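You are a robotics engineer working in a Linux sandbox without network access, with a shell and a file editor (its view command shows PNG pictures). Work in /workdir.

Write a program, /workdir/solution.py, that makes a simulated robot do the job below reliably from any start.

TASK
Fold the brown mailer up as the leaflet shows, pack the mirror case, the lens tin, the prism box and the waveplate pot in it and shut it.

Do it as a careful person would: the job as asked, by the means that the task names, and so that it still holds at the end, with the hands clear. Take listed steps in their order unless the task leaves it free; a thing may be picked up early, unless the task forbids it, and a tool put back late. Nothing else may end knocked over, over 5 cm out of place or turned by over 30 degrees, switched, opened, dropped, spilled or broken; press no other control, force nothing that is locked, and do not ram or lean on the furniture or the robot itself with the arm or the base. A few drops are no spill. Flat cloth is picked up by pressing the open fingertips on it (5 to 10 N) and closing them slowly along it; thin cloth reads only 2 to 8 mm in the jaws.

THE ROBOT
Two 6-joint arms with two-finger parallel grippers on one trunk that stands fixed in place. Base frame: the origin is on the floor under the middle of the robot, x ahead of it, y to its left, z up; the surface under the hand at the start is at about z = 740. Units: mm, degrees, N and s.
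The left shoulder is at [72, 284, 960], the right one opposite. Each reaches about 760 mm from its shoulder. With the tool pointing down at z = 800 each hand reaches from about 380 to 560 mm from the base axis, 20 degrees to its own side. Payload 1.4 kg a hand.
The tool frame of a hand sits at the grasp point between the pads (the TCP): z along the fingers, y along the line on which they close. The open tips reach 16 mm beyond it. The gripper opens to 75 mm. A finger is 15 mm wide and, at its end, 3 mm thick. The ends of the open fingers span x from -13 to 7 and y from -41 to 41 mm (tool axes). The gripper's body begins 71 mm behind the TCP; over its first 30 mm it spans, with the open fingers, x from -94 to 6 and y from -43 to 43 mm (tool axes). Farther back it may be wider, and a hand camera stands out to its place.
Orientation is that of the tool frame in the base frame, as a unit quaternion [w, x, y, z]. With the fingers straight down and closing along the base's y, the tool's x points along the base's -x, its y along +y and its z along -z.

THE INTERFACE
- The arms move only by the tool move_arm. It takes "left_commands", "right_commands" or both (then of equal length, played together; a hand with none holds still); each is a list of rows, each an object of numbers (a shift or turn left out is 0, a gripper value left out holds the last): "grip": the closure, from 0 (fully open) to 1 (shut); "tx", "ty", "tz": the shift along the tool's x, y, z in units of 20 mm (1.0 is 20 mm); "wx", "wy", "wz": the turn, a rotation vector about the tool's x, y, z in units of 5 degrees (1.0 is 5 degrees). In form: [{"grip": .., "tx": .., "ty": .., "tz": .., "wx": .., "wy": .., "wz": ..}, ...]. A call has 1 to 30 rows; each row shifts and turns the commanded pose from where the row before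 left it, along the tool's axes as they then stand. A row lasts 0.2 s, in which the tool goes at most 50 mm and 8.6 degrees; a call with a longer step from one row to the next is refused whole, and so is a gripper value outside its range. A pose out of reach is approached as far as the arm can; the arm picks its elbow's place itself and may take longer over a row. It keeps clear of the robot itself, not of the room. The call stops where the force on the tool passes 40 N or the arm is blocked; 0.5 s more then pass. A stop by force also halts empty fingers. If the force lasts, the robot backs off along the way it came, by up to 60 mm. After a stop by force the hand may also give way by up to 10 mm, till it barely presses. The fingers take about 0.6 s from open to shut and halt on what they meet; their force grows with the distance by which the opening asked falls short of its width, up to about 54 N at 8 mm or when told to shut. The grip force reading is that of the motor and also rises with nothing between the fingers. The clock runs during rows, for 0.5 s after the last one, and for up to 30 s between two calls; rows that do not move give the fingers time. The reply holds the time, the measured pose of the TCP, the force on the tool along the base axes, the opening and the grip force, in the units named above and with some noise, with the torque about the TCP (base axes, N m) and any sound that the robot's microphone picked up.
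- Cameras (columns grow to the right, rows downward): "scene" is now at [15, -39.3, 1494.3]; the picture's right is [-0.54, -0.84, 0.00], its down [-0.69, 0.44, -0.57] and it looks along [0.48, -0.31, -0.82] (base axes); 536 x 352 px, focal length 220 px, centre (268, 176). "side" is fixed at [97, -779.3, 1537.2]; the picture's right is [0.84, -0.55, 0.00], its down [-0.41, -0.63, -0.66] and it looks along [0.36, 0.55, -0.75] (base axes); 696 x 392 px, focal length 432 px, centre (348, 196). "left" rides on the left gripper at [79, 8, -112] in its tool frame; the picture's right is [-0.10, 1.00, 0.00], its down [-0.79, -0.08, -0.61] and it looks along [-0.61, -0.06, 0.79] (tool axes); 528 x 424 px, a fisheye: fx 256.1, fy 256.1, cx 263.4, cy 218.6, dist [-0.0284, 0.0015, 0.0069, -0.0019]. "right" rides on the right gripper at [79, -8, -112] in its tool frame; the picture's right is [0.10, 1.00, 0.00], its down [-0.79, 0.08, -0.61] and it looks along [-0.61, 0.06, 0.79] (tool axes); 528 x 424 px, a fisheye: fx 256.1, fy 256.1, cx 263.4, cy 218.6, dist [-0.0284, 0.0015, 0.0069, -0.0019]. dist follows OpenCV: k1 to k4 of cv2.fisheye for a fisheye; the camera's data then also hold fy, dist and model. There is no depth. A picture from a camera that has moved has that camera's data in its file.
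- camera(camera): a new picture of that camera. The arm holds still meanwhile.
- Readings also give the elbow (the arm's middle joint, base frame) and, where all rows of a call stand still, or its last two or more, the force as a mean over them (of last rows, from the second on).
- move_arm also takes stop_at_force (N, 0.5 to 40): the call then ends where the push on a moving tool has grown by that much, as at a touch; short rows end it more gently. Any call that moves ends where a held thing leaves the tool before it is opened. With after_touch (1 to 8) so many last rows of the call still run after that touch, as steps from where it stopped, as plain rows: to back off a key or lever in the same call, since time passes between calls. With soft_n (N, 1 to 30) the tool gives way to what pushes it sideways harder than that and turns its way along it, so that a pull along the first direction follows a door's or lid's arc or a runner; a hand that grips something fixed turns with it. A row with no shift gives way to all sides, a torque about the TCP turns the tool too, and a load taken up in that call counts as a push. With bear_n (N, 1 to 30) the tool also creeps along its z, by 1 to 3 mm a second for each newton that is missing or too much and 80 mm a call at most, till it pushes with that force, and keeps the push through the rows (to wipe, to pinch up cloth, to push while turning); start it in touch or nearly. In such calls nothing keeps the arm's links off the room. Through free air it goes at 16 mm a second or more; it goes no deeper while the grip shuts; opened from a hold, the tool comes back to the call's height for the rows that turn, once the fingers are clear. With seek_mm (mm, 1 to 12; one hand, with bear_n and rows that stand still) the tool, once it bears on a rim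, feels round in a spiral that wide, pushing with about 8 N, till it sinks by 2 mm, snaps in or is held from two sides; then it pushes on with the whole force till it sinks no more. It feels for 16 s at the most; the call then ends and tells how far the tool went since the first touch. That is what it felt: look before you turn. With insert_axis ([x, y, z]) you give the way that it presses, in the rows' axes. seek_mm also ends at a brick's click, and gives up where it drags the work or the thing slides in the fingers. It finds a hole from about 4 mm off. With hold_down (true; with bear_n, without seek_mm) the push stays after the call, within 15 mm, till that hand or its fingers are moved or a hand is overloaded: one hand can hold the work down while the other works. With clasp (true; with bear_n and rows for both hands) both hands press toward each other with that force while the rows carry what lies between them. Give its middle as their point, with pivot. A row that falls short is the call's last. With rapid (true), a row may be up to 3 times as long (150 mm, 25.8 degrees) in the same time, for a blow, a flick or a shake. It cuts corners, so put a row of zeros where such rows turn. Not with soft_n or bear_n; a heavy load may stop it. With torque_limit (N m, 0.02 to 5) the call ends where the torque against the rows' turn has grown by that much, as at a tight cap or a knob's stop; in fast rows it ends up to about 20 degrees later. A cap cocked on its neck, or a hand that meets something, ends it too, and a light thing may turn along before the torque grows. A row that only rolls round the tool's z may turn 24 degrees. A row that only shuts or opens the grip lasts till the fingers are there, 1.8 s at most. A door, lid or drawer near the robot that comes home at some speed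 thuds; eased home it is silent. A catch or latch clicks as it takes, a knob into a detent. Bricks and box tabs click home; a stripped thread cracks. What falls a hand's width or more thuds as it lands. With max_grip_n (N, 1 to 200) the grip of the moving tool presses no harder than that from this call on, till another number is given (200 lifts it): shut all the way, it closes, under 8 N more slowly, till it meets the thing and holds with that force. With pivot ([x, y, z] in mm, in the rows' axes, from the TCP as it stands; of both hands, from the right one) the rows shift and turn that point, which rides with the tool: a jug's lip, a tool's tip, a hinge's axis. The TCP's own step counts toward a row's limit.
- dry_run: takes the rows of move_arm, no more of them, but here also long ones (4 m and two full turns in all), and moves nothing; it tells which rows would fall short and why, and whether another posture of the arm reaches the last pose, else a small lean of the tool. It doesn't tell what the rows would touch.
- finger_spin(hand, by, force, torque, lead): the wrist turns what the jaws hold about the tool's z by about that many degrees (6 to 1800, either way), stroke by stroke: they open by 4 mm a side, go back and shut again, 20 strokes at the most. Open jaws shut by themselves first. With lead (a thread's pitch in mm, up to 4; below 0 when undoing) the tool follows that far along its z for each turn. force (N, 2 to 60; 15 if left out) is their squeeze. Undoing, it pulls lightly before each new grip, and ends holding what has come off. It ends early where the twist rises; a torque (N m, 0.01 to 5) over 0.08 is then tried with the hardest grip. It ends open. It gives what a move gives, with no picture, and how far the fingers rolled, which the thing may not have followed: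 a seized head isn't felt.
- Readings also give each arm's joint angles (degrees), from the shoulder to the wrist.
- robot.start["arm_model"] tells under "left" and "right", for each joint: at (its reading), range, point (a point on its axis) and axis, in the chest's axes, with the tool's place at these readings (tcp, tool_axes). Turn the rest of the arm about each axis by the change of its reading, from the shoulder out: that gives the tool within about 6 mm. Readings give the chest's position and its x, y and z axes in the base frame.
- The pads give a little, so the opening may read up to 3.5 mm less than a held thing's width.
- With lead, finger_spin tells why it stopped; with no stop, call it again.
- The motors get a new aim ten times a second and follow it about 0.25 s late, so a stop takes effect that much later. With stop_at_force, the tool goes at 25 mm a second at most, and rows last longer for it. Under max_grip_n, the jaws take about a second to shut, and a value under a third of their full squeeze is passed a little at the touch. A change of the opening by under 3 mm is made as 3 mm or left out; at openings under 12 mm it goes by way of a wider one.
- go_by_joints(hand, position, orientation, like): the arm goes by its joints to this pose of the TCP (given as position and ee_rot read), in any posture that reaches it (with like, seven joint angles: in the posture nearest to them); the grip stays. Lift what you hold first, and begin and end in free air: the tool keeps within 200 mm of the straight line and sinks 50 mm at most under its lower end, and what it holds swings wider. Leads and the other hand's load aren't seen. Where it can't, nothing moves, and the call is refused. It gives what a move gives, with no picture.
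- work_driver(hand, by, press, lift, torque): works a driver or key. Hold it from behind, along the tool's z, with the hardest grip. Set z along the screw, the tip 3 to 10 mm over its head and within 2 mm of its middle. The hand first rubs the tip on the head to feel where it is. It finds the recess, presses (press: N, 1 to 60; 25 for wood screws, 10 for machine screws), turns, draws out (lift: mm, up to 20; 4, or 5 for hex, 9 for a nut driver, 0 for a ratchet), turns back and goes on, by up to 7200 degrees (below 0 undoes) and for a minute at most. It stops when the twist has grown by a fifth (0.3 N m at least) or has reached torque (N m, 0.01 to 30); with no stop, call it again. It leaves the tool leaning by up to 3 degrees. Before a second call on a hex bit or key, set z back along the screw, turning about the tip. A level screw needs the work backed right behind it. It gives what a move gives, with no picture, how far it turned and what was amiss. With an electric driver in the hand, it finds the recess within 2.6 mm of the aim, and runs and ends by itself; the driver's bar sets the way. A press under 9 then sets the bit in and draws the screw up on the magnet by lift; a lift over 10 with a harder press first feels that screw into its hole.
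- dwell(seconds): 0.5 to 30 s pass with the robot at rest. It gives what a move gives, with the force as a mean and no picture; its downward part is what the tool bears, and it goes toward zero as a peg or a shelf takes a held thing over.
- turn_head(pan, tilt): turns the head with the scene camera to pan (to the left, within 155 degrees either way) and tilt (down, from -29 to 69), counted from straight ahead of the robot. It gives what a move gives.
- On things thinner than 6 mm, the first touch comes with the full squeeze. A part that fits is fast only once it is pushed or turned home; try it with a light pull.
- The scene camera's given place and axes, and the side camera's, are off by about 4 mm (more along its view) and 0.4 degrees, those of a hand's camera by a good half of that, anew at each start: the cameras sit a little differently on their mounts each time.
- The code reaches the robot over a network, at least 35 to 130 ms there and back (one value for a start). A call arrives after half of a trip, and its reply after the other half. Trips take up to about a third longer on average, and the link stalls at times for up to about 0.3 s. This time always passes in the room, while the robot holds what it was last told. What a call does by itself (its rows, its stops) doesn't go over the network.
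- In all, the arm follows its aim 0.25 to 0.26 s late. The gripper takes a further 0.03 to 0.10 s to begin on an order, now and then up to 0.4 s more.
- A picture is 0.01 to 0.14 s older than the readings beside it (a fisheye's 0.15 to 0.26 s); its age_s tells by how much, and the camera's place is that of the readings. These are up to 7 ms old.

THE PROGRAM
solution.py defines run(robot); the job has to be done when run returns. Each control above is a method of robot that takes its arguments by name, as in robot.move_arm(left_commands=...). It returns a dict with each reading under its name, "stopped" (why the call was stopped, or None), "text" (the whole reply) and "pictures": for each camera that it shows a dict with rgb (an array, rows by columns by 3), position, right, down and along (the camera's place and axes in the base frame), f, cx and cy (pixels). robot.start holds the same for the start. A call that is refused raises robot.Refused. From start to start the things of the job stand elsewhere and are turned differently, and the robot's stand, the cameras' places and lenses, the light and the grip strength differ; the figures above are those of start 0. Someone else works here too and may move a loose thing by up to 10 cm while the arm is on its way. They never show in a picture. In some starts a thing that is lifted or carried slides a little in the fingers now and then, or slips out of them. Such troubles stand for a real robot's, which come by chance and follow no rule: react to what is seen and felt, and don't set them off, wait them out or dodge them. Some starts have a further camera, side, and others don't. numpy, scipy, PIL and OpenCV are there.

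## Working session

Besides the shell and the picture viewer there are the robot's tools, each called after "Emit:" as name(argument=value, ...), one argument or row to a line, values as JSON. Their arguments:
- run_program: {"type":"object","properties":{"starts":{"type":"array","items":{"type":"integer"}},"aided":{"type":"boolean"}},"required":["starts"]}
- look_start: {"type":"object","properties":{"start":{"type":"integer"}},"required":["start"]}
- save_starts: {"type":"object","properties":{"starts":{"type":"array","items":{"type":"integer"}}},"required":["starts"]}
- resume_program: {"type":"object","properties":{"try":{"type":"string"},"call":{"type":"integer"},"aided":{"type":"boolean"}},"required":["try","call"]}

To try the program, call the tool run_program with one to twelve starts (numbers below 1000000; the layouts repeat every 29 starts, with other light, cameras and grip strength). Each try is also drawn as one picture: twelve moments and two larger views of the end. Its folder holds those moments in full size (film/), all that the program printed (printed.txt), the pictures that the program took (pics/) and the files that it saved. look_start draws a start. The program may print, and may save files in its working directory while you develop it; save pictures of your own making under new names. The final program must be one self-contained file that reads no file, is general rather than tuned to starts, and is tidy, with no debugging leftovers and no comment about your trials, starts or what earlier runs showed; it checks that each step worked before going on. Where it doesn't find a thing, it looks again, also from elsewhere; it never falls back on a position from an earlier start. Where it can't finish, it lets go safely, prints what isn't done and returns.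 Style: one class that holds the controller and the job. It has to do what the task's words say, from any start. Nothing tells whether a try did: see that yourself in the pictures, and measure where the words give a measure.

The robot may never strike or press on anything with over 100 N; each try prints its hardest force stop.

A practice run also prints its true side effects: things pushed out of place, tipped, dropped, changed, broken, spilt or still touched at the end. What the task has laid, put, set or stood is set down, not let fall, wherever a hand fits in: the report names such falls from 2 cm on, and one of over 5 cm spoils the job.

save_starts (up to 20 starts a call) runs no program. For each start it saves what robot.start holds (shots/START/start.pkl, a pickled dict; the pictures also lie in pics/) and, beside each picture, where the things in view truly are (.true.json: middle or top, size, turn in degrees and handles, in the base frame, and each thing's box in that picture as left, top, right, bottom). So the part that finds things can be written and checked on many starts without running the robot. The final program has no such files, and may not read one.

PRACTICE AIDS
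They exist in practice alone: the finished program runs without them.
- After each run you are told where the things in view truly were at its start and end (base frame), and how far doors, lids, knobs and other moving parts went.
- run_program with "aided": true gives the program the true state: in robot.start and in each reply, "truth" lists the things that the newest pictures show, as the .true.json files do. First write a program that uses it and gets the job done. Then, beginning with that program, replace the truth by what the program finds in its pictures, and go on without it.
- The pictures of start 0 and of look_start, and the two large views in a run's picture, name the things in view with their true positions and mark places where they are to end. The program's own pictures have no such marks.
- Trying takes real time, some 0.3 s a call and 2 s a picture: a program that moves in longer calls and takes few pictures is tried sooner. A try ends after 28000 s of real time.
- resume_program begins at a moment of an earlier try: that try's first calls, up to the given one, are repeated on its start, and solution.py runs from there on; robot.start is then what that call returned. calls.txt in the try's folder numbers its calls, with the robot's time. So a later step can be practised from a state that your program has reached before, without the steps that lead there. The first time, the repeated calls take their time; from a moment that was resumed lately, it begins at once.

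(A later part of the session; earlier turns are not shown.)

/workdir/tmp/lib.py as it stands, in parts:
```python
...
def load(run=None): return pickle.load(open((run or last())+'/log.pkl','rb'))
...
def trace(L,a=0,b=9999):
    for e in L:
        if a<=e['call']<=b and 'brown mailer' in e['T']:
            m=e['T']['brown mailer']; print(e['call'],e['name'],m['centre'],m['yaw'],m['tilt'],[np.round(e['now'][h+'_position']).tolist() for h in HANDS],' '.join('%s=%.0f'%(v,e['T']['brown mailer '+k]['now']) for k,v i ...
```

```bash
cd /workdir && sed -n '/== state 3/,/RETRY/p' runs/083_start211/notes.txt | cut -c1-170; python3 - <<'EOF'
exec(open('/workdir/tmp/lib.py').read())
trace(load('/workdir/runs/083_start211'),205,224)
EOF
sed -n '/== state 11/,/== state 17/p' runs/083_start215/notes.txt | grep -v "^things\|^see\|^guide\|^down" | cut -c1-160 | head -70
```

```text
== state 3 loosen the walls call 204
 fit 0.90 FW~28(27) BW~6(6) #209 d=-0,0,-0
MISHAP stand the back wall up: INJECTED fold_back_wall:886 act:1928 #212 d=-3,0,-1 BW=128 LID=-6
 fit 0.92 w753/2522/9731 FW~26(26) BW~59(72) LID~1(1) #222 d=1,1,0 BW=72 LID=1
RETRY stand the back wall up #222
205 move_arm [393.0, -38.0, 745.0] -12.0 3 [[452.0, 310.0, 827.0], [388.0, -214.0, 836.0]] FW=27 BW=6 LID=-0 TK=0 LW=0 RW=0
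206 move_arm [393.0, -38.0, 745.0] -12.0 3 [[452.0, 310.0, 827.0], [356.0, -48.0, 885.0]] FW=27 BW=6 LID=-0 TK=0 LW=0 RW=0
207 move_arm [393.0, -38.0, 745.0] -12.0 3 [[452.0, 310.0, 827.0], [356.0, -45.0, 769.0]] FW=27 BW=6 LID=-0 TK=0 LW=0 RW=0
208 move_arm [393.0, -38.0, 741.0] -12.0 0 [[452.0, 310.0, 827.0], [349.0, -48.0, 756.0]] FW=27 BW=6 LID=-0 TK=0 LW=0 RW=0
209 camera [393.0, -38.0, 741.0] -12.0 0 [[452.0, 310.0, 827.0], [349.0, -48.0, 756.0]] FW=27 BW=6 LID=-0 TK=0 LW=0 RW=0
210 move_arm [393.0, -38.0, 741.0] -12.0 0 [[448.0, 272.0, 757.0], [349.0, -48.0, 756.0]] FW=27 BW=6 LID=-0 TK=0 LW=0 RW=0
211 move_arm [393.0, -38.0, 741.0] -12.0 0 [[403.0, 6.0, 812.0], [349.0, -48.0, 756.0]] FW=27 BW=116 LID=1 TK=0 LW=0 RW=0
212 move_arm [393.0, -38.0, 741.0] -12.0 0 [[400.0, -7.0, 807.0], [349.0, -48.0, 756.0]] FW=27 BW=128 LID=-6 TK=0 LW=0 RW=0
213 move_arm [393.0, -38.0, 741.0] -12.0 0 [[401.0, -6.0, 808.0], [349.0, -48.0, 756.0]] FW=27 BW=126 LID=-3 TK=0 LW=0 RW=0
214 move_arm [393.0, -38.0, 741.0] -12.0 0 [[399.0, 21.0, 836.0], [349.0, -48.0, 756.0]] FW=27 BW=100 LID=0 TK=-0 LW=0 RW=0
215 move_arm [393.0, -38.0, 741.0] -12.0 0 [[399.0, 21.0, 850.0], [349.0, -48.0, 756.0]] FW=27 BW=98 LID=1 TK=-0 LW=0 RW=0
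216 move_arm [393.0, -38.0, 741.0] -12.0 0 [[399.0, 21.0, 850.0], [350.0, -50.0, 756.0]] FW=27 BW=98 LID=1 TK=-0 LW=0 RW=0
217 move_arm [353.0, -97.0, 741.0] -14.0 0 [[398.0, 21.0, 851.0], [310.0, -117.0, 761.0]] FW=26 BW=73 LID=1 TK=-0 LW=0 RW=0
218 move_arm [353.0, -97.0, 741.0] -14.0 0 [[399.0, 21.0, 851.0], [316.0, -104.0, 827.0]] FW=26 BW=72 LID=1 TK=-0 LW=0 RW=0
219 move_arm [353.0, -97.0, 741.0] -14.0 0 [[238.0, 467.0, 988.0], [222.0, -451.0, 1055.0]] FW=26 BW=72 LID=1 TK=-0 LW=0 RW=0
220 go_by_joints [353.0, -97.0, 741.0] -14.0 0 [[235.0, 473.0, 989.0], [222.0, -451.0, 1055.0]] FW=26 BW=72 LID=1 TK=-0 LW=0 RW=0
221 go_by_joints [353.0, -97.0, 741.0] -14.0 0 [[235.0, 473.0, 989.0], [233.0, -486.0, 995.0]] FW=26 BW=72 LID=1 TK=-0 LW=0 RW=0
222 camera [353.0, -97.0, 741.0] -14.0 0 [[235.0, 473.0, 989.0], [233.0, -486.0, 995.0]] FW=26 BW=72 LID=1 TK=-0 LW=0 RW=0
223 move_arm [353.0, -97.0, 741.0] -14.0 0 [[426.0, 245.0, 828.0], [232.0, -486.0, 995.0]] FW=26 BW=60 LID=1 TK=-0 LW=0 RW=0
224 move_arm [353.0, -97.0, 741.0] -14.0 0 [[426.0, 245.0, 828.0], [314.0, -107.0, 881.0]] FW=26 BW=60 LID=1 TK=-0 LW=0 RW=0
== state 11 roll the right side in call 295
 fit 0.92 FW~90(89) BW~88(88) LID~0(1) #300 d=-0,-0,0
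pinch #303 d=-0,-2,0 | r [-68 -68 34] e[0 -1 -1] F[0 -2 1] w2.2
 fit 0.92 FW~90(89) BW~88(88) #305 d=0,1,1
T #309 d=0,1,1 LBE=89 LO=86 LT=94 LI=11 | l [102 -3 52] e[1 -2 -4] F[0 1 3] w56.4
I #310 d=0,1,1 LO=89 LT=98 LI=49 | l [88 1 19] e[-5 4 6] F[0 -2 2] w41.0
pinch 33.7 #312 d=1,1,0 LT=70 LI=110 | l [104 2 19] e[-1 5 2] F[-1 1 -1] w8.6
drag #313 d=1,1,0 LT=71 LI=109 | l [103 3 21] e[-1 6 13] F[0 -2 26] w8.6
 >> 315 stopped in row 2 (right hand): the force on the tool passed its limit at 40 N (the readings are from after the stop); the commanded pose is now the meas
MISHAP roll the left side in: stopped in row 2 (right hand): the force on the tool passed its limit at 40 N (the readings are from after the stop); the commande
 fit 0.88 w1212/2846/5216 LID~0(1) #325 d=1,-0,-0
RETRY roll the left side in #325
 fit 0.89 FW~90(89) BW~86(88) LID~3(1) #326 d=0,1,-1
pinch #329 d=0,-2,-1 | r [-68 -68 34] e[0 -1 -1] F[0 0 1] w2.2
 fit 0.86 FW~90(89) BW~86(88) #331 d=1,4,0
T #335 d=1,4,0 | l [111 -16 40] e[10 -14 -16] F[-1 0 0] w56.4
I #336 d=1,4,0 | l [95 -6 11] e[1 -3 -2] F[1 -1 2] w40.3
pinch 11.8 #338 d=1,4,0 | l [105 -5 10] e[1 -2 -7] F[-2 3 0] w9.1
 >> 339 heard: click, click
drag #339 d=1,4,0 LT=82 LI=99 | l [102 -2 7] e[-2 1 -1] F[0 0 20] w9.1
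 fit 0.89 w686/2457/4830 LID~1(0) #343 d=1,-1,0
== state 12 roll the left side in call 343
 fit 0.90 LID~2(0) LW~-2(0) RW~2(1) #349 d=0,-2,-0
 fit 0.89 LID~1(0) #353 d=-2,0,-1 BW=89
wing max #356 d=0,-2,0 BW=85 LID=-10 RW=172 | r [60 77 123] e[-2 9 12] F[0 -2 1] w0.0
 fit 0.93 w538/636/1799 LID~-1(-2) RW~97(95) #360 d=0,-1,-1 FW=90 BW=89 LID=-2 RW=95
== state 13 fold the right wing call 360
 fit 0.92 LID~-0(-2) #365 d=0,-2,-0
wing max #368 d=0,-1,-1 BW=85 LID=-10 LW=172 | l [60 75 120] e[-2 7 9] F[1 -1 -1] w0.0
 fit 0.94 w577/677/1606 LID~-0(-2) LW~95(94) #372 d=-0,-1,-1 BW=89 LID=-2 LW=94
== state 14 fold the left wing call 372
 ! swing left risk 1.1 ends [105 3]
 fit 0.94 LID~-0(-2) #376 d=-0,-2,-1 LT=95 LI=86
tuck grip #379 d=-0,-1,-1 | r [20 68 225] e[0 0 -2] F[-1 1 1] w2.2
MISHAP fold the tuck flap: INJECTED fold_tuck:1080 act:1928 #380 d=-0,-1,-1 LID=-39 TK=108
 ! swing right risk 23.1 ends [-19 141]
 fit 0.71 w23395/27309/2684/6943 LID~-59(-18) TK~120(50) #391 d=4,-11,-7 LID=-18 TK=50
RETRY fold the tuck flap #391
 fit 0.89 FW~90(90) BW~106(89) LID~-56(-18) #392 d=1,-5,-2
pinch #395 d=-150,-15,3 BW=91 LID=1 TK=61 | r [-38 -68 32] e[-2 -1 -3] F[0 0 0] w0.0
 fit 0.90 w4186/1671 FW~90(90) BW~120(91) LID~-53(1) #399 d=0,-3,-1
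pinch #402 d=-0,-3,0 | r [-35 -68 37] e[1 -1 2] F[0 1 2] w2.2
 fit 0.92 LID~-45(1) LW~96(94) RW~96(95) #408 d=-0,-4,-0
 ! swing left risk 1.0 ends [146 3]
 fit 0.95 LID~-44(1) #412 d=0,-5,-0
tuck grip #415 d=-0,-4,0 | r [21 67 227] e[1 -1 0] F[1 0 0] w0.0
tuck max #416 d=-0,-4,0 TK=74 | r [24 147 211] e[4 17 41] F[3 -1 8] w0.0
 fit 0.94 w637/339 LID~-41(3) TK~120(61) #424 d=-0,-4,0 LID=3 TK=61
== state 15 fold the tuck flap call 424
 fit 0.92 LID~-40(3) TK~120(61) #429 d=-0,-6,-0
blocked #440 d=11,2,2 tilt 1 | l [34 30 24] e[5 3 8] F[0 0 1] w50.9
placed #442 d=11,6,4 tilt 4 | l [34 40 17] e[5 3 8] F[0 -1 0] w50.9
MISHAP pack the mirror case: INJECTED leave_box:1526 put_in:1561 act:1928 #446 d=9,8,3
inside mirror case 0.59 #459 d=37,18,-3 LID=-2 TK=58 true-est [-1.4 -0.9] z752 yaw 172 tilt 0
 fit 0.95 LID~-51(-2) TK~119(58) LW~95(94) RW~96(94) #463 d=1,-2,-0
RETRY pack the mirror case #463
 fit 0.96 FW~90(90) BW~119(90) LID~-51(-2) #464 d=1,-1,-0
pinch #467 d=-0,-2,0 | r [-36 -67 35] e[0 0 0] F[-1 0 2] w2.2
 fit 0.96 LID~-50(-2) LW~95(94) RW~96(94) #473 d=0,-1,-1
inside mirror case 0.78 #481 d=4,9,-6 TK=55 true-est [-1.8 0.7] z752 yaw 169 tilt 0
 fit 0.96 LID~-49(-2) TK~119(55) LW~94(94) RW~96(94) #485 d=0,-3,-1
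== state 16 pack the mirror case call 485
 fit 0.96 FW~90(90) BW~119(90) LID~-50(-2) #486 d=0,-3,-1
pinch #489 d=-1,-3,0 | r [-35 -67 35] e[1 0 0] F[0 0 3] w2.2
 fit 0.96 LID~-50(-2) LW~94(94) RW~96(94) #495 d=-0,-1,-1
 fit 0.95 LID~-50(-2) TK~119(55) #500 d=-0,-2,-1
MISHAP pack the lens tin: INJECTED pick:1396 put_in:1543 act:1928 #505 d=-0,-2,-1
inside mirror case 0.79 #518 d=2,8,-5 true-est [-1.5 0.7] z752 yaw 169 tilt 0
 fit 0.96 LID~-51(-2) TK~119(54) LW~95(94) RW~95(94) #526 d=0,-0,-0
RETRY pack the lens tin #526
```

```bash
cd /workdir; ls; wc -l src/*.py; cat src/f_job.py
```

```text
__pycache__
build.py
dev
mk.sh
old
pics
res.sh
runs
shots
solution.py
src
start0
state
tmp
   297 src/a_head.py
   422 src/b_arm.py
   408 src/c_fold.py
   156 src/d_see.py
   309 src/e_things.py
   240 src/f_job.py
  1832 total

    # ------------------------------------------------------------------ laying the blank out

    def calibrate(self, views):
        """Learns the errors of the arms and of the scene camera from views of the flat blank."""
        self.lies.append([*self.mailer[:2, 3], yaw_of(self.mailer)])
        middle, known = apply(self.mailer, MIDDLE), len(self.views)
        start = self.mailer
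        for hand in HANDS:
            out = -SIDE[hand]
            for x, y, z, heading, ahead, outward in views:
                point = (x, out * y + .5 * middle[1], z)
                heading = out * heading + .5 * np.degrees(np.arctan2(middle[1], 400))
                self.swing({hand: aim(point, lean(heading, ahead, out * outward), width=75)}, WORLD, still=2)
                self.view_blank(hand)
            self.home(hand)
        self.mailer = start
        self.locate()
        stayed = np.abs(self.mailer - start)[:2, 3].max() < 4 and abs(yaw_of(inverse(start) @ self.mailer)) < 1
        worked = stayed and all(sum(view[0] == hand for view in self.views[known:]) > 1 for hand in HANDS)
        if not worked:
            del self.views[known:]
        frame = self.fit_arms()
        if not worked:
            raise RuntimeError('the hand cameras have not seen the blank lie still')
        self.mailer = frame
        self.eye_error += self.fit_mailer(*self.glance(), self.mailer, {}, {'camera': 1}).eye

    def stroke(self, goal):
        """Plans as much of the way to a lie as two fingertips can slide the blank: their tracks on the table."""
        start = np.r_[apply(self.mailer, MIDDLE)[:2], yaw_of(self.mailer)]
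        end = np.r_[apply(flat(*goal), MIDDLE)[:2], start[2] + wrap(goal[2] - start[2])]
        spots = np.array([(x, y, CARD + 1) for x in range(-220, 221, 20) for y in range(-110, 301, 20)
                          if abs(x) < (85 if y > 115 else 230 if abs(y) < 50 else 145)]) - MIDDLE
        apart = np.linalg.norm(spots[:, None] - spots, axis=-1)
        for share in (1, .7, .5, .35, .2):
            lies = np.linspace(start, start + share * (end - start), 6)
            tracks = np.array([apply(flat(*lie), spots) for lie in lies])
            strain = {}
            for hand in HANDS:
                distances = self.facing(hand, tracks)[1]
                fits = ((tracks[..., 0] > 305) & (distances > 245) & (distances < 535)).all(0)
                strain[hand] = np.where(fits, np.maximum(distances.max(0) - 430, 0), np.inf)
            clear = (tracks[:, :, None, 1] - tracks[:, None, :, 1]).min(0) > 180
            merit = np.minimum(apart, 330) - .5 * (strain['left'][:, None] + strain['right'])
            merit[~clear | (apart <= 250)] = -np.inf
            if merit.max() > -np.inf:
                pair = np.unravel_index(merit.argmax(), merit.shape)
                frame = flat(*lies[-1]) @ pose(np.negative(MIDDLE))
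                return {hand: tracks[:, spot] for hand, spot in zip(HANDS, pair)}, frame
        raise RuntimeError('the mailer is out of reach')

    def slide(self, goal, press=6.):
        """Presses two fingertips on the flat blank and slides it toward a lie."""
        def touching(hand, point, height=0., force=(0, 0, 0)):
            bearing, distance = self.facing(hand, point)
            pitch = np.clip((distance - 380) / 5, 0, 30)
            return aim(point + (0, 0, height), turn(z=bearing) @ lean(0, -pitch), force, 0)

        tracks, frame = self.stroke(goal)
        paths = {hand: [touching(hand, point, 0, (.5 * press + .4) * along - (0, 0, press))
                        for point, along in zip(track, unit(np.gradient(track, axis=0)))]
                 for hand, track in tracks.items()}
        self.swing({hand: touching(hand, track[0], 90) for hand, track in tracks.items()}, WORLD)
        self.move({hand: [touching(hand, track[0], 12)] for hand, track in tracks.items()}, WORLD)
        self.move({hand: [touching(hand, track[0]), touching(hand, track[0], 0, (0, 0, -press)), paths[hand][0]]
                   for hand, track in tracks.items()}, WORLD, mm=5)
        self.move({hand: path[1:-1] for hand, path in paths.items()}, WORLD, mm=12)
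        self.guide({hand: path[-1:] for hand, path in paths.items()}, (1, 1, 0), WORLD, mm=12)
        self.move({hand: [touching(hand, track[-1], 0, (0, 0, -press))] for hand, track in tracks.items()}, WORLD)
        self.rise(*HANDS, height=90)
        self.mailer = frame
        self.home()
        self.locate(place=25)

    def find_blank(self):
        """Finds the flat blank, learns from it and chooses to which side its lid is to point."""
        self.survey()
        self.calibrate(FIRST_VIEWS)
        self.first = min(HANDS, key=lambda hand: abs(wrap(SIDEWAYS[hand][2] - yaw_of(self.mailer))))

    def clear_table(self):
        """Sets aside the things that are in the way of the folding or hard to reach."""
        self.find_things()
        self.table = self.bare_table()
        for attempt in range(8):
            crowded = self.crowded(SIDEWAYS[self.first])
            waiting = [name for name in self.things if not self.is_ready(name, crowded)]
            if waiting:
                self.set_aside(waiting[attempt % len(waiting)], crowded)
                self.find_things()

    def lay_out(self):
        """Slides the blank to the table's middle, with its lid to one side."""
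        for _ in range(6):
            if self.lies_at(SIDEWAYS[self.first], 14, 4.5):
                self.calibrate(SECOND_VIEWS)
                return
            self.slide(SIDEWAYS[self.first])

    # ------------------------------------------------------------------ checks

    def blank_is_known(self):
        self.locate(place=25)
        return bool(self.views)

    def table_is_clear(self):
        self.locate(place=25)
        crowded = self.crowded(SIDEWAYS[self.first])
        return len(self.things) == len(THINGS) and all(self.is_ready(name, crowded) for name in self.things)

    def blank_is_laid_out(self):
        self.locate()
        return self.lies_at(SIDEWAYS[self.first], 20, 6)

    def walls_are_loose(self, _):
        self.locate(*[creases(front_wall=front, back_wall=back) for front, back in ((28, 8), (5, 8), (0, 0))],
                    place=6, front_wall=6, back_wall=2)
        return self.angles['front wall'] > 14

    def back_wall_stands(self, _):
        self.locate(*[creases(back_wall=angle, left_back_ear=-angle / 9, right_back_ear=-angle / 9)
                      for angle in (86, 50, 8)], front_wall=5, back_wall=10, lid=3)
        return self.angles['back wall'] > 78

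    def front_wall_stands(self, _):
        self.locate(*[creases(front_wall=angle, left_front_ear=-angle / 9, right_front_ear=-angle / 9)
                      for angle in (87, 55, 20)], front_wall=10, back_wall=5, lid=2)
        return self.angles['front wall'] > 74

    def ears_are_in(self, worker):
        ears = f'{worker} front ear', f'{worker} back ear'
        self.locate(dict.fromkeys(ears, 90), dict.fromkeys(ears, 0), place=6, back_wall=5)
        return self.angles[ears[1]] > 45

    def side_is_raised(self, worker):
        wall = f'{worker} outer wall'
        self.locate({wall: 40}, {wall: 0}, place=6, back_wall=3, **{wall: 8})
        return self.angles[wall] > 26

    def back_wall_is_square(self, _):
        self.locate(creases(back_wall=88), {}, place=4, back_wall=5)
        return self.angles['back wall'] > 85

    def side_is_locked(self, worker):
        panels = [f'{worker} {name}' for name in ('outer wall', 'wall top', 'inner wall')]
        self.locate(*[dict(zip(panels, angles)) for angles in ((90, 85, 95), (45, 50, 25), (40, 0, 0))], place=6, lid=2)
        if self.angles[panels[0]] < 80:
            self.tabs[worker] = 0
        return self.tabs[worker] > 0

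    def wing_is_folded(self, worker):
        wing = f'{worker} wing'
        self.locate(*[{wing: angle} for angle in (96, 55, 5)], lid=4, **{wing: 10})
        return self.angles[wing] > 88

    def flap_is_folded(self, _):
        self.locate(creases(lid=-15, tuck_flap=55), {}, lid=6, tuck_flap=10)
        return self.angles['tuck flap'] > 35

    def is_packed(self, name):
        """A thing that has been taken over the box is packed if it is seen in there, or else nowhere outside."""
        if name not in self.look_inside():
            self.find_things()
        self.home()
        self.locate(lid=3, tuck_flap=3, left_wing=6, right_wing=6)
        return name in self.packed

    def is_shut(self, worker):
        """From the head a lid that is half open looks like a shut one, so a hand looks from the side."""
        outcomes = [creases(lid=lid, tuck_flap=tuck) for lid, tuck in ((90, 90), (75, 97), (47, 67), (-10, 55))]
        self.locate(*outcomes, lid=4, tuck_flap=5)
        self.assign(worker)
        self.swing({worker: aim((210, 40, 160), lean(90, 45), width=75)}, still=2)
        self.locate(*outcomes, hand=worker, place=4, lid=8, tuck_flap=5)
        self.home(worker)
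        return self.angles['lid'] > 86

    # ------------------------------------------------------------------ the job

    def steps(self):
        """The steps in their order: what each is for, its action, its check and what both are given."""
        first, second = self.first, OTHER[self.first]
        return [
            ('find the blank', self.find_blank, self.blank_is_known),
            ('clear the table', self.clear_table, self.table_is_clear),
            ('lay the blank out', self.lay_out, self.blank_is_laid_out),
            ('loosen the walls', self.loosen_walls, self.walls_are_loose, first),
            ('stand the back wall up', self.fold_back_wall, self.back_wall_stands, first),
            ('stand the front wall up', self.fold_front_wall, self.front_wall_stands, first),
            *[(f'fold the {hand} ears in', self.fold_ears, self.ears_are_in, hand) for hand in (first, second)],
            *[(f'raise the {hand} side', self.raise_side, self.side_is_raised, hand) for hand in (second, first)],
            ('square the back wall', self.square_back_wall, self.back_wall_is_square, first),
            *[(f'roll the {hand} side in', self.roll_side, self.side_is_locked, hand) for hand in (first, second)],
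            *[(f'fold the {hand} wing', self.fold_wing, self.wing_is_folded, hand) for hand in (first, second)],
            ('fold the tuck flap', self.fold_tuck, self.flap_is_folded, 'right'),
            *[(f'pack the {name}', self.put_in, self.is_packed, name) for name in SLOTS],
            ('shut the lid', self.shut_lid, self.is_shut, 'left'),
        ]

    def retreat(self):
        """Sets down what is carried, lets go of the mailer, draws the fingers out of it and takes both hands home."""
        with suppress(RuntimeError):
            if self.carrying:
                self.take_back()
        self.carrying = self.holder = None
        for hand in HANDS:
            tool, width = self.aimed(hand), self.now[hand + '_width']
            width = min(75, width + 20) if width > .8 else 0
            with suppress(RuntimeError):
                self.move({hand: [aim(apply(tool, (0, 0, TIP - 2)), tool[:3, :3], width=width)]}, WORLD, still=2)
                self.move({hand: [aim(apply(tool, (0, 0, TIP - 60)), tool[:3, :3])]}, WORLD, mm=15)
            with suppress(RuntimeError):
                self.rise(hand, height=120)
        self.home()

    def attempt(self, purpose, action, check, *arguments):
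        """Tries a step once, and tells whether it has worked. After a mishap it frees the hands and looks again."""
        try:
            action(*arguments)
            return check(*arguments)
        except RuntimeError as mishap:
            print(f'Trying to {purpose}: {mishap}')
            self.note(f'MISHAP {purpose}: {mishap}')
        self.retreat()
        check(*arguments)
        return False

    def do_job(self):
        for number in range(len(self.steps())):
            step = self.steps()[number]
            try:
                if not any(self.attempt(*step) for _ in range(TRIES)):
                    raise RuntimeError(f'I could not {step[0]}')
            except Exception as trouble:
                with suppress(RuntimeError):
                    self.retreat()
                print(f'Stopped: {trouble}. Not done:', '; '.join(step[0] for step in self.steps()[number:]))
                return
        print('The mailer is folded, packed and shut.')
```

```bash
cd /workdir; cat src/c_fold.py
```

```text
    # ------------------------------------------------------------------ holding the mailer

    def assign(self, worker):
        """Mirrors the waypoints for this hand to work on its own side. Gives it and the holding hand."""
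        self.side = SIDE[worker]
        return worker, OTHER[worker]

    def hold(self, hand, point, axes, force, **spreads):
        """Pins the mailer to the table with shut fingertips, and looks whether it still lies as it did."""
        for _ in range(3):
            self.swing({hand: aim((*point[:2], 125), axes, width=0)})
            self.move({hand: [aim(np.add(point, (0, 0, 12)), axes)]})
            self.move({hand: [aim(point, axes), aim(point, axes, (0, 0, -force))]}, mm=5)
            before = self.mailer, self.angles
            if self.locate(place=6, **spreads) and abs(self.miss(hand)[2]) < 10:
                self.mailer, self.angles = before     # measured without the arm's shadow
                return
            self.rise(hand, height=125)
        raise RuntimeError('the mailer cannot be held down')

    def rise(self, *hands, height=110.):
        """Takes the load off the fingertips and lifts them straight up."""
        paths = {}
        for hand in hands:
            tool = self.aimed(hand)
            x, y, z = apply(tool, (0, 0, TIP))
            paths[hand] = [aim((x, y, level), tool[:3, :3]) for level in (z + 3, max(TABLE + height, z + 3))]
        self.move(paths, WORLD)

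    def pinching(self, height=35., force=(0, 0, 0), width=0., y=-67.):
        """The waypoint of the hand that holds the mailer by its front wall."""
        return aim((self.grip, y, height), lean(0, -10, -1), force, width)

    def pinch(self, hand, grip):
        """Takes the front wall between the fingers, at an X."""
        self.release()
        self.assign(OTHER[hand])
        self.grip = grip
        for _ in range(3):
            self.locate(back_wall=5, front_wall=3, lid=2)
            self.swing({hand: self.pinching(102, width=44, y=-72)})
            self.move({hand: [self.pinching(width=44)]})
            self.move({hand: [self.pinching()]}, still=3)
            self.note('pinch', hand)
            self.holder = hand
            if .8 < self.now[hand + '_width'] < 4.5 and abs(self.miss(hand)[2]) < 10:
                return
            self.unpinch()
        raise RuntimeError('the front wall does not come between the fingers')

    def unpinch(self):
        hand, self.holder = self.holder, None
        self.move({hand: [self.pinching()]})
        self.move({hand: [self.pinching(width=30)]}, still=2)
        self.move({hand: [self.pinching(102, width=30)]})

    def release(self):
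        hand = self.holder
        if hand:
            self.unpinch()
            self.withdraw(hand)

    def take_hold(self, worker):
        """Pins the mailer by its front wall with the other hand, for this hand to work on its side."""
        holder = OTHER[worker]
        for _ in range(3):
            if not self.lies_at(UPRIGHT + (5, 0, 0), 22, 7):
                self.carry(holder, UPRIGHT + (10, 0, 0))
            elif self.holder == holder:
                return
            self.pinch(holder, -68)
            self.move({holder: [self.pinching(force=(0, 0, -15))]})
            if self.locate(place=4, back_wall=3, front_wall=2):
                return
        raise RuntimeError('the mailer does not stay where it is held')

    def lies_at(self, goal, mm, degrees):
        return np.hypot(*self.mailer[:2, 3] - goal[:2]) < mm and abs(wrap(goal[2] - yaw_of(self.mailer))) < degrees

    def withdraw(self, hand):
        """Takes a hand that is above the mailer over to its own side."""
        self.swing({hand: aim((SIDE[hand] * self.side * 230, -60, 150), lean(90))})

    def carry(self, hand, goal):
        """Slides the mailer by its front wall to a place [x, y, yaw], and lets go of it."""
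        if self.holder != hand:
            self.pinch(hand, -36)
        start = np.r_[self.mailer[:2, 3], yaw_of(self.mailer)]
        change = np.r_[goal[:2] - start[:2], wrap(goal[2] - start[2])]
        mirror = np.diag([self.side, 1., 1., 1.])
        path = [self.in_base(self.pinching(), flat(*start + change * share) @ mirror) for share in np.linspace(0, 1, 9)]
        self.move({hand: path}, WORLD, mm=20, degrees=4, still=1)
        self.mailer = flat(*goal)
        self.release()

    # ------------------------------------------------------------------ folding

    def lift_front_edge(self, worker, holder):
        """Presses a pad against the blank's front edge and lifts all up to the back wall. Tells whether it held."""
        def holding(pull=0.):
            return aim((-10, 105, 5), lean(0, 0, 25), (0, -pull, -17))

        def lifting(angle, push=0., lift=0., radius=195.4, down=0.):
            point, normal, along = swept((-35, 66.4, 1.5), (0, -1, 0), angle, radius)
            return aim(point, lean(0, 0, angle / 2 - 14), lift * normal - push * along - (0, 0, down), 30, -15)

        self.swing({worker: aim((-35, -150, 70), lean(0, 0, -10), width=30)})
        self.move({worker: [lifting(4, radius=204)]})
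        # A first small lift leaves the edge a little off the table, so that the pad sits deeper for the second.
        for angles in ((1, 3, 8), (1, 3, 8, 16, 24, 33)):
            self.move({worker: [lifting(0, radius=201), lifting(0, radius=201, down=4), lifting(0, 4, down=6),
                                lifting(0, 8, down=5)], holder: [holding()] * 3 + [holding(4)]}, mm=4, still=1)
            self.note('edge', worker)
            for angle in angles:
                self.move({worker: [lifting(angle, 8, min(1.8, .3 + angle / 8))]}, mm=3 + angle / 4)
                if self.miss(worker)[1] > 20:
                    self.note('slipped', worker)
                    self.move({worker: [lifting(angle + 8)], holder: [holding()]})
                    return False
            self.note('lift', worker)
            self.move({worker: [lifting(.7 * angle, 6, 1), lifting(.4 * angle, 4, .5), lifting(.27 * angle, 2),
                                lifting(.27 * angle, radius=203)], holder: [holding(3), holding()]}, mm=12)
        self.move({worker: [lifting(9, radius=220)]})
        return True

    @staticmethod
    def front_wall(angle, radius, slant, push):
        point, normal, _ = swept((35, -66.4, 1.5), (0, -1, 0), angle, radius, 4)
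        return aim(point, lean(0, 0, slant), push * normal, 0)

    def loosen_walls(self, worker):
        """Creases the back and front walls a little, so that fingertips fit under both ends of the blank."""
        if self.angles.get('front wall', 0) > 14:
            return
        worker, holder = self.assign(worker)
        self.hold(holder, (-10, 105, 5), lean(0, 0, 25), 17)
        if not any(self.lift_front_edge(worker, holder) for _ in range(4)):
            raise RuntimeError('the front edge slips off the fingertip')
        self.move({worker: [aim((35, y, z), lean(0, 0, -52), width=0)
                            for y, z in ((-160, 35), (-145, 7), (-114, 7))]}, mm=12)
        self.move({holder: [aim((x, y, z), lean(0, 0, slant), (0, 0, -press)) for x, y, z, slant, press in (
            (-10, 105, 7, 25, 0), (-10, 105, 40, 25, 0), (-45, 10, 40, 10, 0), (-45, 10, 18, 10, 0))]})
        self.move({holder: [aim((-45, 10, 5), lean(0, 0, 10), (0, 0, -press)) for press in (0, 19)]}, mm=5)
        self.note('floor held', holder, worker)
        self.move({worker: [self.front_wall(*row) for row in (
            (30, 50, -55, 3), (50, 50, -53, 4.5), (70, 52, -50, 5))]}, mm=10)
        self.note('hook', worker)
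        if np.linalg.norm(self.miss(worker)[1:]) > 14:
            raise RuntimeError('the fingertip is not under the front wall')
        self.move({worker: [self.front_wall(*row) for row in (
            (50, 52, -52, 1.5), (25, 55, -55, 0), (20, 95, -55, 0))]}, mm=15)
        self.rise(holder, height=60)
        self.rise(worker, height=90)

    def fold_back_wall(self, holder):
        """Overfolds the back wall, with the lid on it, so that it springs back to upright."""
        holder, worker = self.assign(holder)

        def pushing(angle, radius, slant, push, inward=0.):
            point, normal, along = swept((0, 66.4, 1.5), (0, 1, 0), angle, radius, 4)
            return aim(point, lean(0, min(0, angle / 3.5 - 20), slant), push * normal - inward * along, 0)

        self.swing({worker: aim((0, 340, 80), lean(0, -20, 45))})
        self.hold(holder, (-30, -15, 5), lean(0, 0, -38), 17, front_wall=10, back_wall=8)
        self.move({worker: [aim((0, y, z), lean(0, -18, 52)) for y, z in ((335, 25), (330, 11), (303, 11))]}, mm=12)
        self.move({worker: [pushing(*row) for row in (
            (12, 236, 55, .6), (22, 232, 55, 1), (35, 228, 57, 1.2), (50, 215, 60, 1.2), (65, 190, 60, 1.4),
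            (75, 130, 55, 1.9), (82, 50, 48, 4), (100, 50, 38, 5), (120, 50, 30, 5), (130, 50, 25, 5, 1))]}, mm=17)
        self.note('BW 130', worker)
        self.move({holder: [aim((-30, y, z), lean(0, 0, slant)) for y, z, slant in (
            (-15, 6, -38), (-25, 22, -40), (-140, 95, -45), (-260, 120, -35))]}, mm=25)
        self.move({worker: [pushing(142, 50, 20, 7, 1.5), pushing(152, 50, 18, 8, 1.5)]}, mm=12)
        self.call('dwell', seconds=20)
        self.note('BW max', worker)
        self.move({worker: [pushing(*row) for row in (
            (140, 50, 20, 4, 1), (120, 50, 30, 2.5, 1), (100, 50, 35, 1), (85, 50, 45, 0), (65, 62, 50, 0))]}, mm=15)
        self.move({worker: [aim((0, 190, 80), lean(0, 0, 40))]})
        self.note('BW rest')

    def fold_front_wall(self, worker):
        """Overfolds the front wall, so that it springs back to upright."""
        worker, holder = self.assign(worker)
        self.hold(holder, (-50, 8, 5), lean(0, 0, 5), 19, back_wall=3)
        self.swing({worker: aim((35, -165, 70), lean(0, 0, -52), width=0)})
        self.move({worker: [aim((35, y, 9), lean(0, 0, -52)) for y in (-145, -115)]}, mm=20)
        rest = max(20, self.angles['front wall'])
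        rows = (35, 52, 3), (60, 52, 5), (90, 53, 5), (120, 54, 5), (150, 54, 8)
        self.move({worker: [self.front_wall(angle, radius, -52, push * np.clip((angle + 10) / rest - 1, 0, 1))
                            for angle, radius, push in rows]}, mm=12)
        self.call('dwell', seconds=20)
        self.note('FW max', worker, holder)
        self.move({worker: [self.front_wall(angle, 54, -52, push) for angle, push in ((130, 3), (100, 1.5), (70, 0))]
                   + [aim((60, -200, 130), lean(0, 0, -35))]}, mm=15)
        self.rise(holder, height=110)
        self.home()
        self.note('FW rest')

    def fold_ears(self, worker):
        """Overfolds the two ears of one side, so that they spring back to square."""
        def pushing(end, angle, heading, x, y, behind, push=1.5):
            along, normal = polar(angle) * (1, -end), polar(angle)[::-1] * (-1, -end)
            point = (104.8, end * 66.4) + np.interp(angle, (30, 90), (41, 45)) * along - behind * normal
            return aim((*point, 26), lean(heading, x, y), (*push * normal, 0), 0)

        self.take_hold(worker)
        self.swing({worker: aim((215, 60, 110), lean(50, 36, -4), width=0)})
        self.move({worker: [aim((200, 110, 50), lean(50, 36, -4)), pushing(1, -46, 52, 37, -3, 7, 0)]}, mm=20, still=1)
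        self.move({worker: [pushing(1, *row) for row in (
            (0, 51, 38, -4, 7), (30, 46, 38, -5, 8), (60, 36, 37, -10, 9), (90, 35, 35, -15, 9),
            (125, 20, 24, -20, 8), (148, 16, 22, -26, 7))]}, mm=6, degrees=4)
        self.call('dwell', seconds=10)
        self.note('back ear', worker)
        self.move({worker: [pushing(1, 125, 20, 24, -20, 8, .7), pushing(1, 95, 35, 35, -15, 9, 0),
                            pushing(1, 70, 36, 37, -10, 9, 0), aim((200, -10, 90), lean(35, 25, -10))]}, mm=20)
        self.move({worker: [aim((150, -105, 90), lean(30, 5, -14)), pushing(-1, -42, 30, 5, -14, 8, 0)]})
        self.move({worker: [pushing(-1, *row) for row in (
            (0, 36, 3, -15, 6), (45, 35, 14, -14, 7), (90, 35, 20, 0, 9), (125, 30, 20, 7, 8),
            (146, 27, 20, 9, 7))]}, mm=12)
        self.call('dwell', seconds=10)
        self.note('front ear', worker)
        self.move({worker: [pushing(-1, 125, 30, 20, 7, 8, .7), pushing(-1, 95, 35, 20, 0, 9, 0),
                            pushing(-1, 70, 35, 18, -5, 9, 0), aim((200, -30, 120), lean(45, 10, 0))]}, mm=20)

    @staticmethod
    def rolling(point, x, y, width=0., force=(0, 0, 0)):
        """A waypoint for the inner fingertip of a hand that straddles a side wall."""
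        return aim(point, lean(90, x, y), force, width, width / 2)

    def outer_wall(self, angle, radius, x, y, push):
        point, normal, _ = swept((108.2, -10, 1.5), (1, 0, 0), angle, radius, 4)
        return self.rolling(point, x, y, 0, push * normal)

    def raise_side(self, worker):
        """Tips the mailer up by its front wall, slips a fingertip under a side flap and raises that."""
        holder = OTHER[worker]
        self.take_hold(worker)
        self.swing({worker: self.rolling((275, -22, 70), 52, -5)})
        self.move({holder: [self.pinching(), self.pinching(62, y=-63)],
                   worker: [self.rolling((265, -22, z), 52, -5) for z in (30, 8.5)]}, mm=15, still=1)
        self.move({worker: [self.rolling((233, -22, 8.5), 52, -5)],
                   holder: [self.pinching(62, (.7, 0, 0), y=-63)]}, mm=12)
        self.note('under', worker, holder)
        self.move({holder: [self.pinching(force=(1.5, 0, 0)), self.pinching(force=(1.5, 0, -16))],
                   worker: [self.outer_wall(12, 122, 52, -5, .8)]}, mm=8)
        self.note('down', worker, holder)
        self.move({worker: [self.outer_wall(*row, 1.3) for row in (
            (25, 120, 50, -5), (45, 117, 42, -10), (70, 110, 30, -15), (88, 105, 20, -20))]}, mm=12)
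        self.note('O up', worker)
        self.move({worker: [self.outer_wall(70, 112, 30, -15, .6), self.outer_wall(45, 120, 42, -10, 0),
                            self.rolling((250, 0, 120), 40, 0)]}, mm=20)

    def square_back_wall(self, worker):
        """Nudges the lid forward by its wing till the back wall is upright; friction in the crease keeps it so."""
        def behind(x, y, push=0.):
            return aim((x, y, 112), lean(90, 42, -6), (0, -push, 0), 0)

        self.take_hold(worker)
        self.swing({worker: behind(235, 20)})
        self.move({worker: [behind(215, 60), behind(190, 122), behind(128, 122)]}, mm=20)
        self.move({worker: [behind(128, 70, .5)]}, mm=10, still=3)
        self.note('nudge', worker)
        self.move({worker: [behind(128, 80), behind(128, 100)]}, mm=4)
        self.move({worker: [behind(200, 100), behind(240, 20)]}, mm=25)

    def roll_side(self, worker):
        """Stands an outer wall up, rolls the inner wall over the ears and pulls its tabs into their slots."""
        def topping(angle, behind, width, push):
            point, normal, _ = swept((108.2, -3, 64.5), (1, 0, 0), angle, 33, behind)
            return self.rolling(point, 20, -20, width, push * normal)

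        def lowering(angle, slant, radius, push, margin):
            point, normal, _ = swept((101.4, -3, 64.5), (1, 0, 0), angle, radius, 1.5)
            width = (110 + margin - point[0]) / polar(slant)[0]
            return self.rolling(point, slant, -20, width, (0, 0, push * normal[2]))

        def squeezing(height, pull=0., width=None, x=104.8):
            return aim((x, -3, height), lean(90, 0, -20), (0, 0, -pull), width)

        if self.tabs[worker] > 1:
            return
        self.take_hold(worker)
        self.swing({worker: self.rolling((275, -15, 80), 48, -8)})
        self.move({worker: [self.outer_wall(15, 150, 48, -8, 0), self.outer_wall(24, 115, 46, -10, 0)]})
        self.move({worker: [self.outer_wall(*row) for row in (
            (55, 108, 38, -12, .8), (72, 102, 30, -15, 1.4), (89, 96, 20, -20, 1.8))]}, mm=12)
        self.move({worker: [topping(*row) for row in (
            (100, 4, 0, 3.5), (120, 4, 30, 4), (145, 3.5, 56, 4), (165, 3, 56, 4), (182, 2, 56, 4))]}, mm=6, still=1)
        self.note('T', worker)
        self.move({worker: [lowering(*row) for row in (
            (200, 17, 35, 4, 5), (220, 10, 42, 3, 4), (235, 5, 52, 2, 4), (242, 0, 59, 1, 4))]}, mm=5, still=1)
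        self.note('I', worker)
        self.move({worker: [squeezing(14, 0, 24, 98)]}, still=2)
        # The squeeze is mild, as the fingers have to slide down the outer wall while they take the inner one along.
        width = 7.5
        for _ in range(10):
            self.move({worker: [squeezing(17, 0, width)]}, still=6)
            squeeze = self.now[worker + '_finger_force']
            self.note(f'pinch {squeeze}', worker)
            self.move({worker: [squeezing(*row) for row in ((14, 5), (12, 9), (10, 13), (8, 18))]}, mm=1, still=2)
            self.note('drag', worker)
            self.move({worker: [squeezing(13), squeezing(13, 0, 22)]}, still=3)
            if self.tabs[worker] > 1:
                break
            width = np.clip(width + (.6 if squeeze > 24 else -1.1), 3, 9.3)
        self.move({worker: [aim((104.8, -35, 110), lean(90, 0, -20))]})
        if self.tabs[worker]:
            self.angles.update({f'{worker} outer wall': 90, f'{worker} wall top': 85, f'{worker} inner wall': 95,
                                'back wall': 89, 'front wall': 90})
        self.withdraw(worker)

    def straighten(self):
        """Brings the box back to the table's middle if it has strayed, and lets go of its front wall."""
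        if self.holder or not self.lies_at(UPRIGHT, 16, 5):
            self.carry(self.holder or self.first, UPRIGHT)
            self.locate(lid=4, left_wing=5, right_wing=5)

    def hold_wall(self, holder):
        """Pins the mailer by the top of a side wall, clear of the lid's way."""
        self.hold(holder, (-102.5, -3, 68), lean(90, -30, -5), 24, lid=2)

    def fold_wing(self, worker):
        """Overfolds a wing of the upright lid, so that it springs back to just past square."""
        def pushing(angle, heading, x, y, push, behind=4.):
            cos, sin = polar(angle)
            point = (96.6 + 36 * cos + behind * sin, 68 - 2.5 * push * cos - 36 * sin + behind * cos, 111)
            return aim(point, lean(heading, x, y), (-push * sin, -push * cos, 0), 0)

        self.straighten()
        worker, holder = self.assign(worker)
        if self.packed:
            self.hold_wall(holder)
        else:
            self.hold(holder, (-42, -24, 5), lean(0, -14, -4), 19, lid=2)
        self.swing({worker: aim((215, 20, 120), lean(65, 45, 0), width=0)})
        self.move({worker: [aim((180, 88, 114), lean(65, 50, 8)), pushing(-20, 65, 50, 10, 0)]}, mm=18, degrees=4)
        self.move({worker: [pushing(*row) for row in (
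            (0, 65, 50, 12, 2.5), (30, 65, 50, 14, 4), (60, 60, 50, 12, 4), (90, 55, 48, 5, 4),
            (120, 40, 48, -3, 4), (150, 22, 46, -18, 4), (168, 13, 40, -33, 4.2, 3))]}, mm=8, still=5)
        self.note('wing max', worker)
        self.move({worker: [pushing(150, 22, 46, -18, 2.5), pushing(120, 40, 48, -3, .8), pushing(85, 55, 48, 5, 0),
                            aim((200, -10, 130), lean(60, 40, 0))]}, mm=15)
        self.rise(holder, height=130)
        self.withdraw(holder)

    def fold_tuck(self, worker):
        """Takes the tuck flap by its faces and folds it, while the lid bends back out of the way."""
        def gripping(lid, tuck, width, depth=33., pull=0.):
            hinge, normal, _ = swept((20, 68, 64.5), (0, 1, 0), 90 + lid, 129.6)
            point = swept(hinge, (0, 1, 0), 90 + lid + tuck, depth)[0]
            return aim(point, turn(lid + tuck) @ lean(180, 45), -pull * normal, width)

        self.straighten()
        worker, holder = self.assign(worker)
        self.hold_wall(holder)
        above = gripping(0, 0, 60, 80)
        self.swing({worker: aim((200, 0, 250), lean(130, 40, 0), width=60)})
        self.move({worker: [above, gripping(0, 0, 60)]})
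        self.move({worker: [gripping(0, 0, 0)]}, still=3)
        self.note('tuck grip', worker)
        self.move({worker: [gripping(-.41 * tuck, tuck, 0, pull=3) for tuck in (15, 40, 65, 90, 110)]},
                  mm=10, degrees=4, still=3)
        self.note('tuck max', worker)
        self.move({worker: [gripping(-35, 85, 0, pull=1.5), gripping(-22, 60, 0)]}, mm=10)
        self.move({worker: [gripping(-22, 60, 40)]}, still=2)
        self.move({worker: [gripping(-22, 60, 40, 85), aim((220, 20, 230), lean(130, 40, 0))]})
        self.rise(holder, height=130)
        self.home()

    def shut_lid(self, worker):
        """Draws the lid down with one fingertip, while the other keeps the tuck flap folded till it is inside."""
        def hooking(lid, inset, out, tilt, width, push=0., behind=1.5, squeeze=0.):
            point, normal, along = swept((0, 68, 64.5), (0, 1, 0), 90 + lid, 129.6 - inset, behind)
            axes = turn(tilt) @ lean(180, out)
            return aim(point - 7 * axes[:, 0], axes, push * normal - squeeze * along, width, -width / 2)

        def spanning(lid, tuck, push, squeeze):
            ahead, below = 42 * polar(tuck)
            rise = np.degrees(np.arcsin(below / 52))
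            return hooking(lid, 52 * polar(rise)[0] - ahead, 25, lid - 90 + rise, 52, push, squeeze=squeeze)

        if self.angles['lid'] < 15:
            self.straighten()
        worker, holder = self.assign(worker)
        self.hold_wall(holder)
        self.swing({worker: aim((200, 60, 280), lean(150, 40, 0), width=75)})
        self.move({worker: [hooking(-22, -45, 45, 0, 75, behind=12), hooking(-22, 12, 45, 0, 75, behind=12)]})
        self.guide({worker: [hooking(*row) for row in (
            (-5, 16, 40, 0, 75, 1), (20, 16, 32, -5, 75, 1.8), (46, 15, 27, -12, 75, 1.8), (46, 15, 27, -12, 52, 1.8))]
            + [spanning(*row) for row in (
                (47, 75, 1.5, 2.5), (49, 95, 1.2, 4), (52, 110, 1.2, 5), (62, 112, 1.2, 5), (71, 108, 1.5, 5))]},
            (0, 1, 1), mm=8, degrees=4)
        for row in ((75, 46, 25, 14, 56, 2.5), (79, 46, 25, 0, 75, 2.8), (87, 46, 25, -5, 75, 4)):
            self.move({worker: [hooking(*row)]}, mm=8, degrees=4)
            self.note('hooking', worker)
        self.rise(worker, holder, height=140)
        self.home(holder)
        self.press_lid(worker)
        self.home(worker)

    def press_lid(self, worker):
        def pressing(y, height, force=0.):
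            return aim((0, y, height), lean(150, 15, -5), (0, 0, -force), 0)

        self.swing({worker: pressing(-40, 160)})
        self.move({worker: [pressing(-45, 100, 3), pressing(-50, 68, 5), pressing(-50, 68, 8)]}, mm=8, still=2)
        self.note('pressed', worker)
        self.rise(worker, height=140)
```

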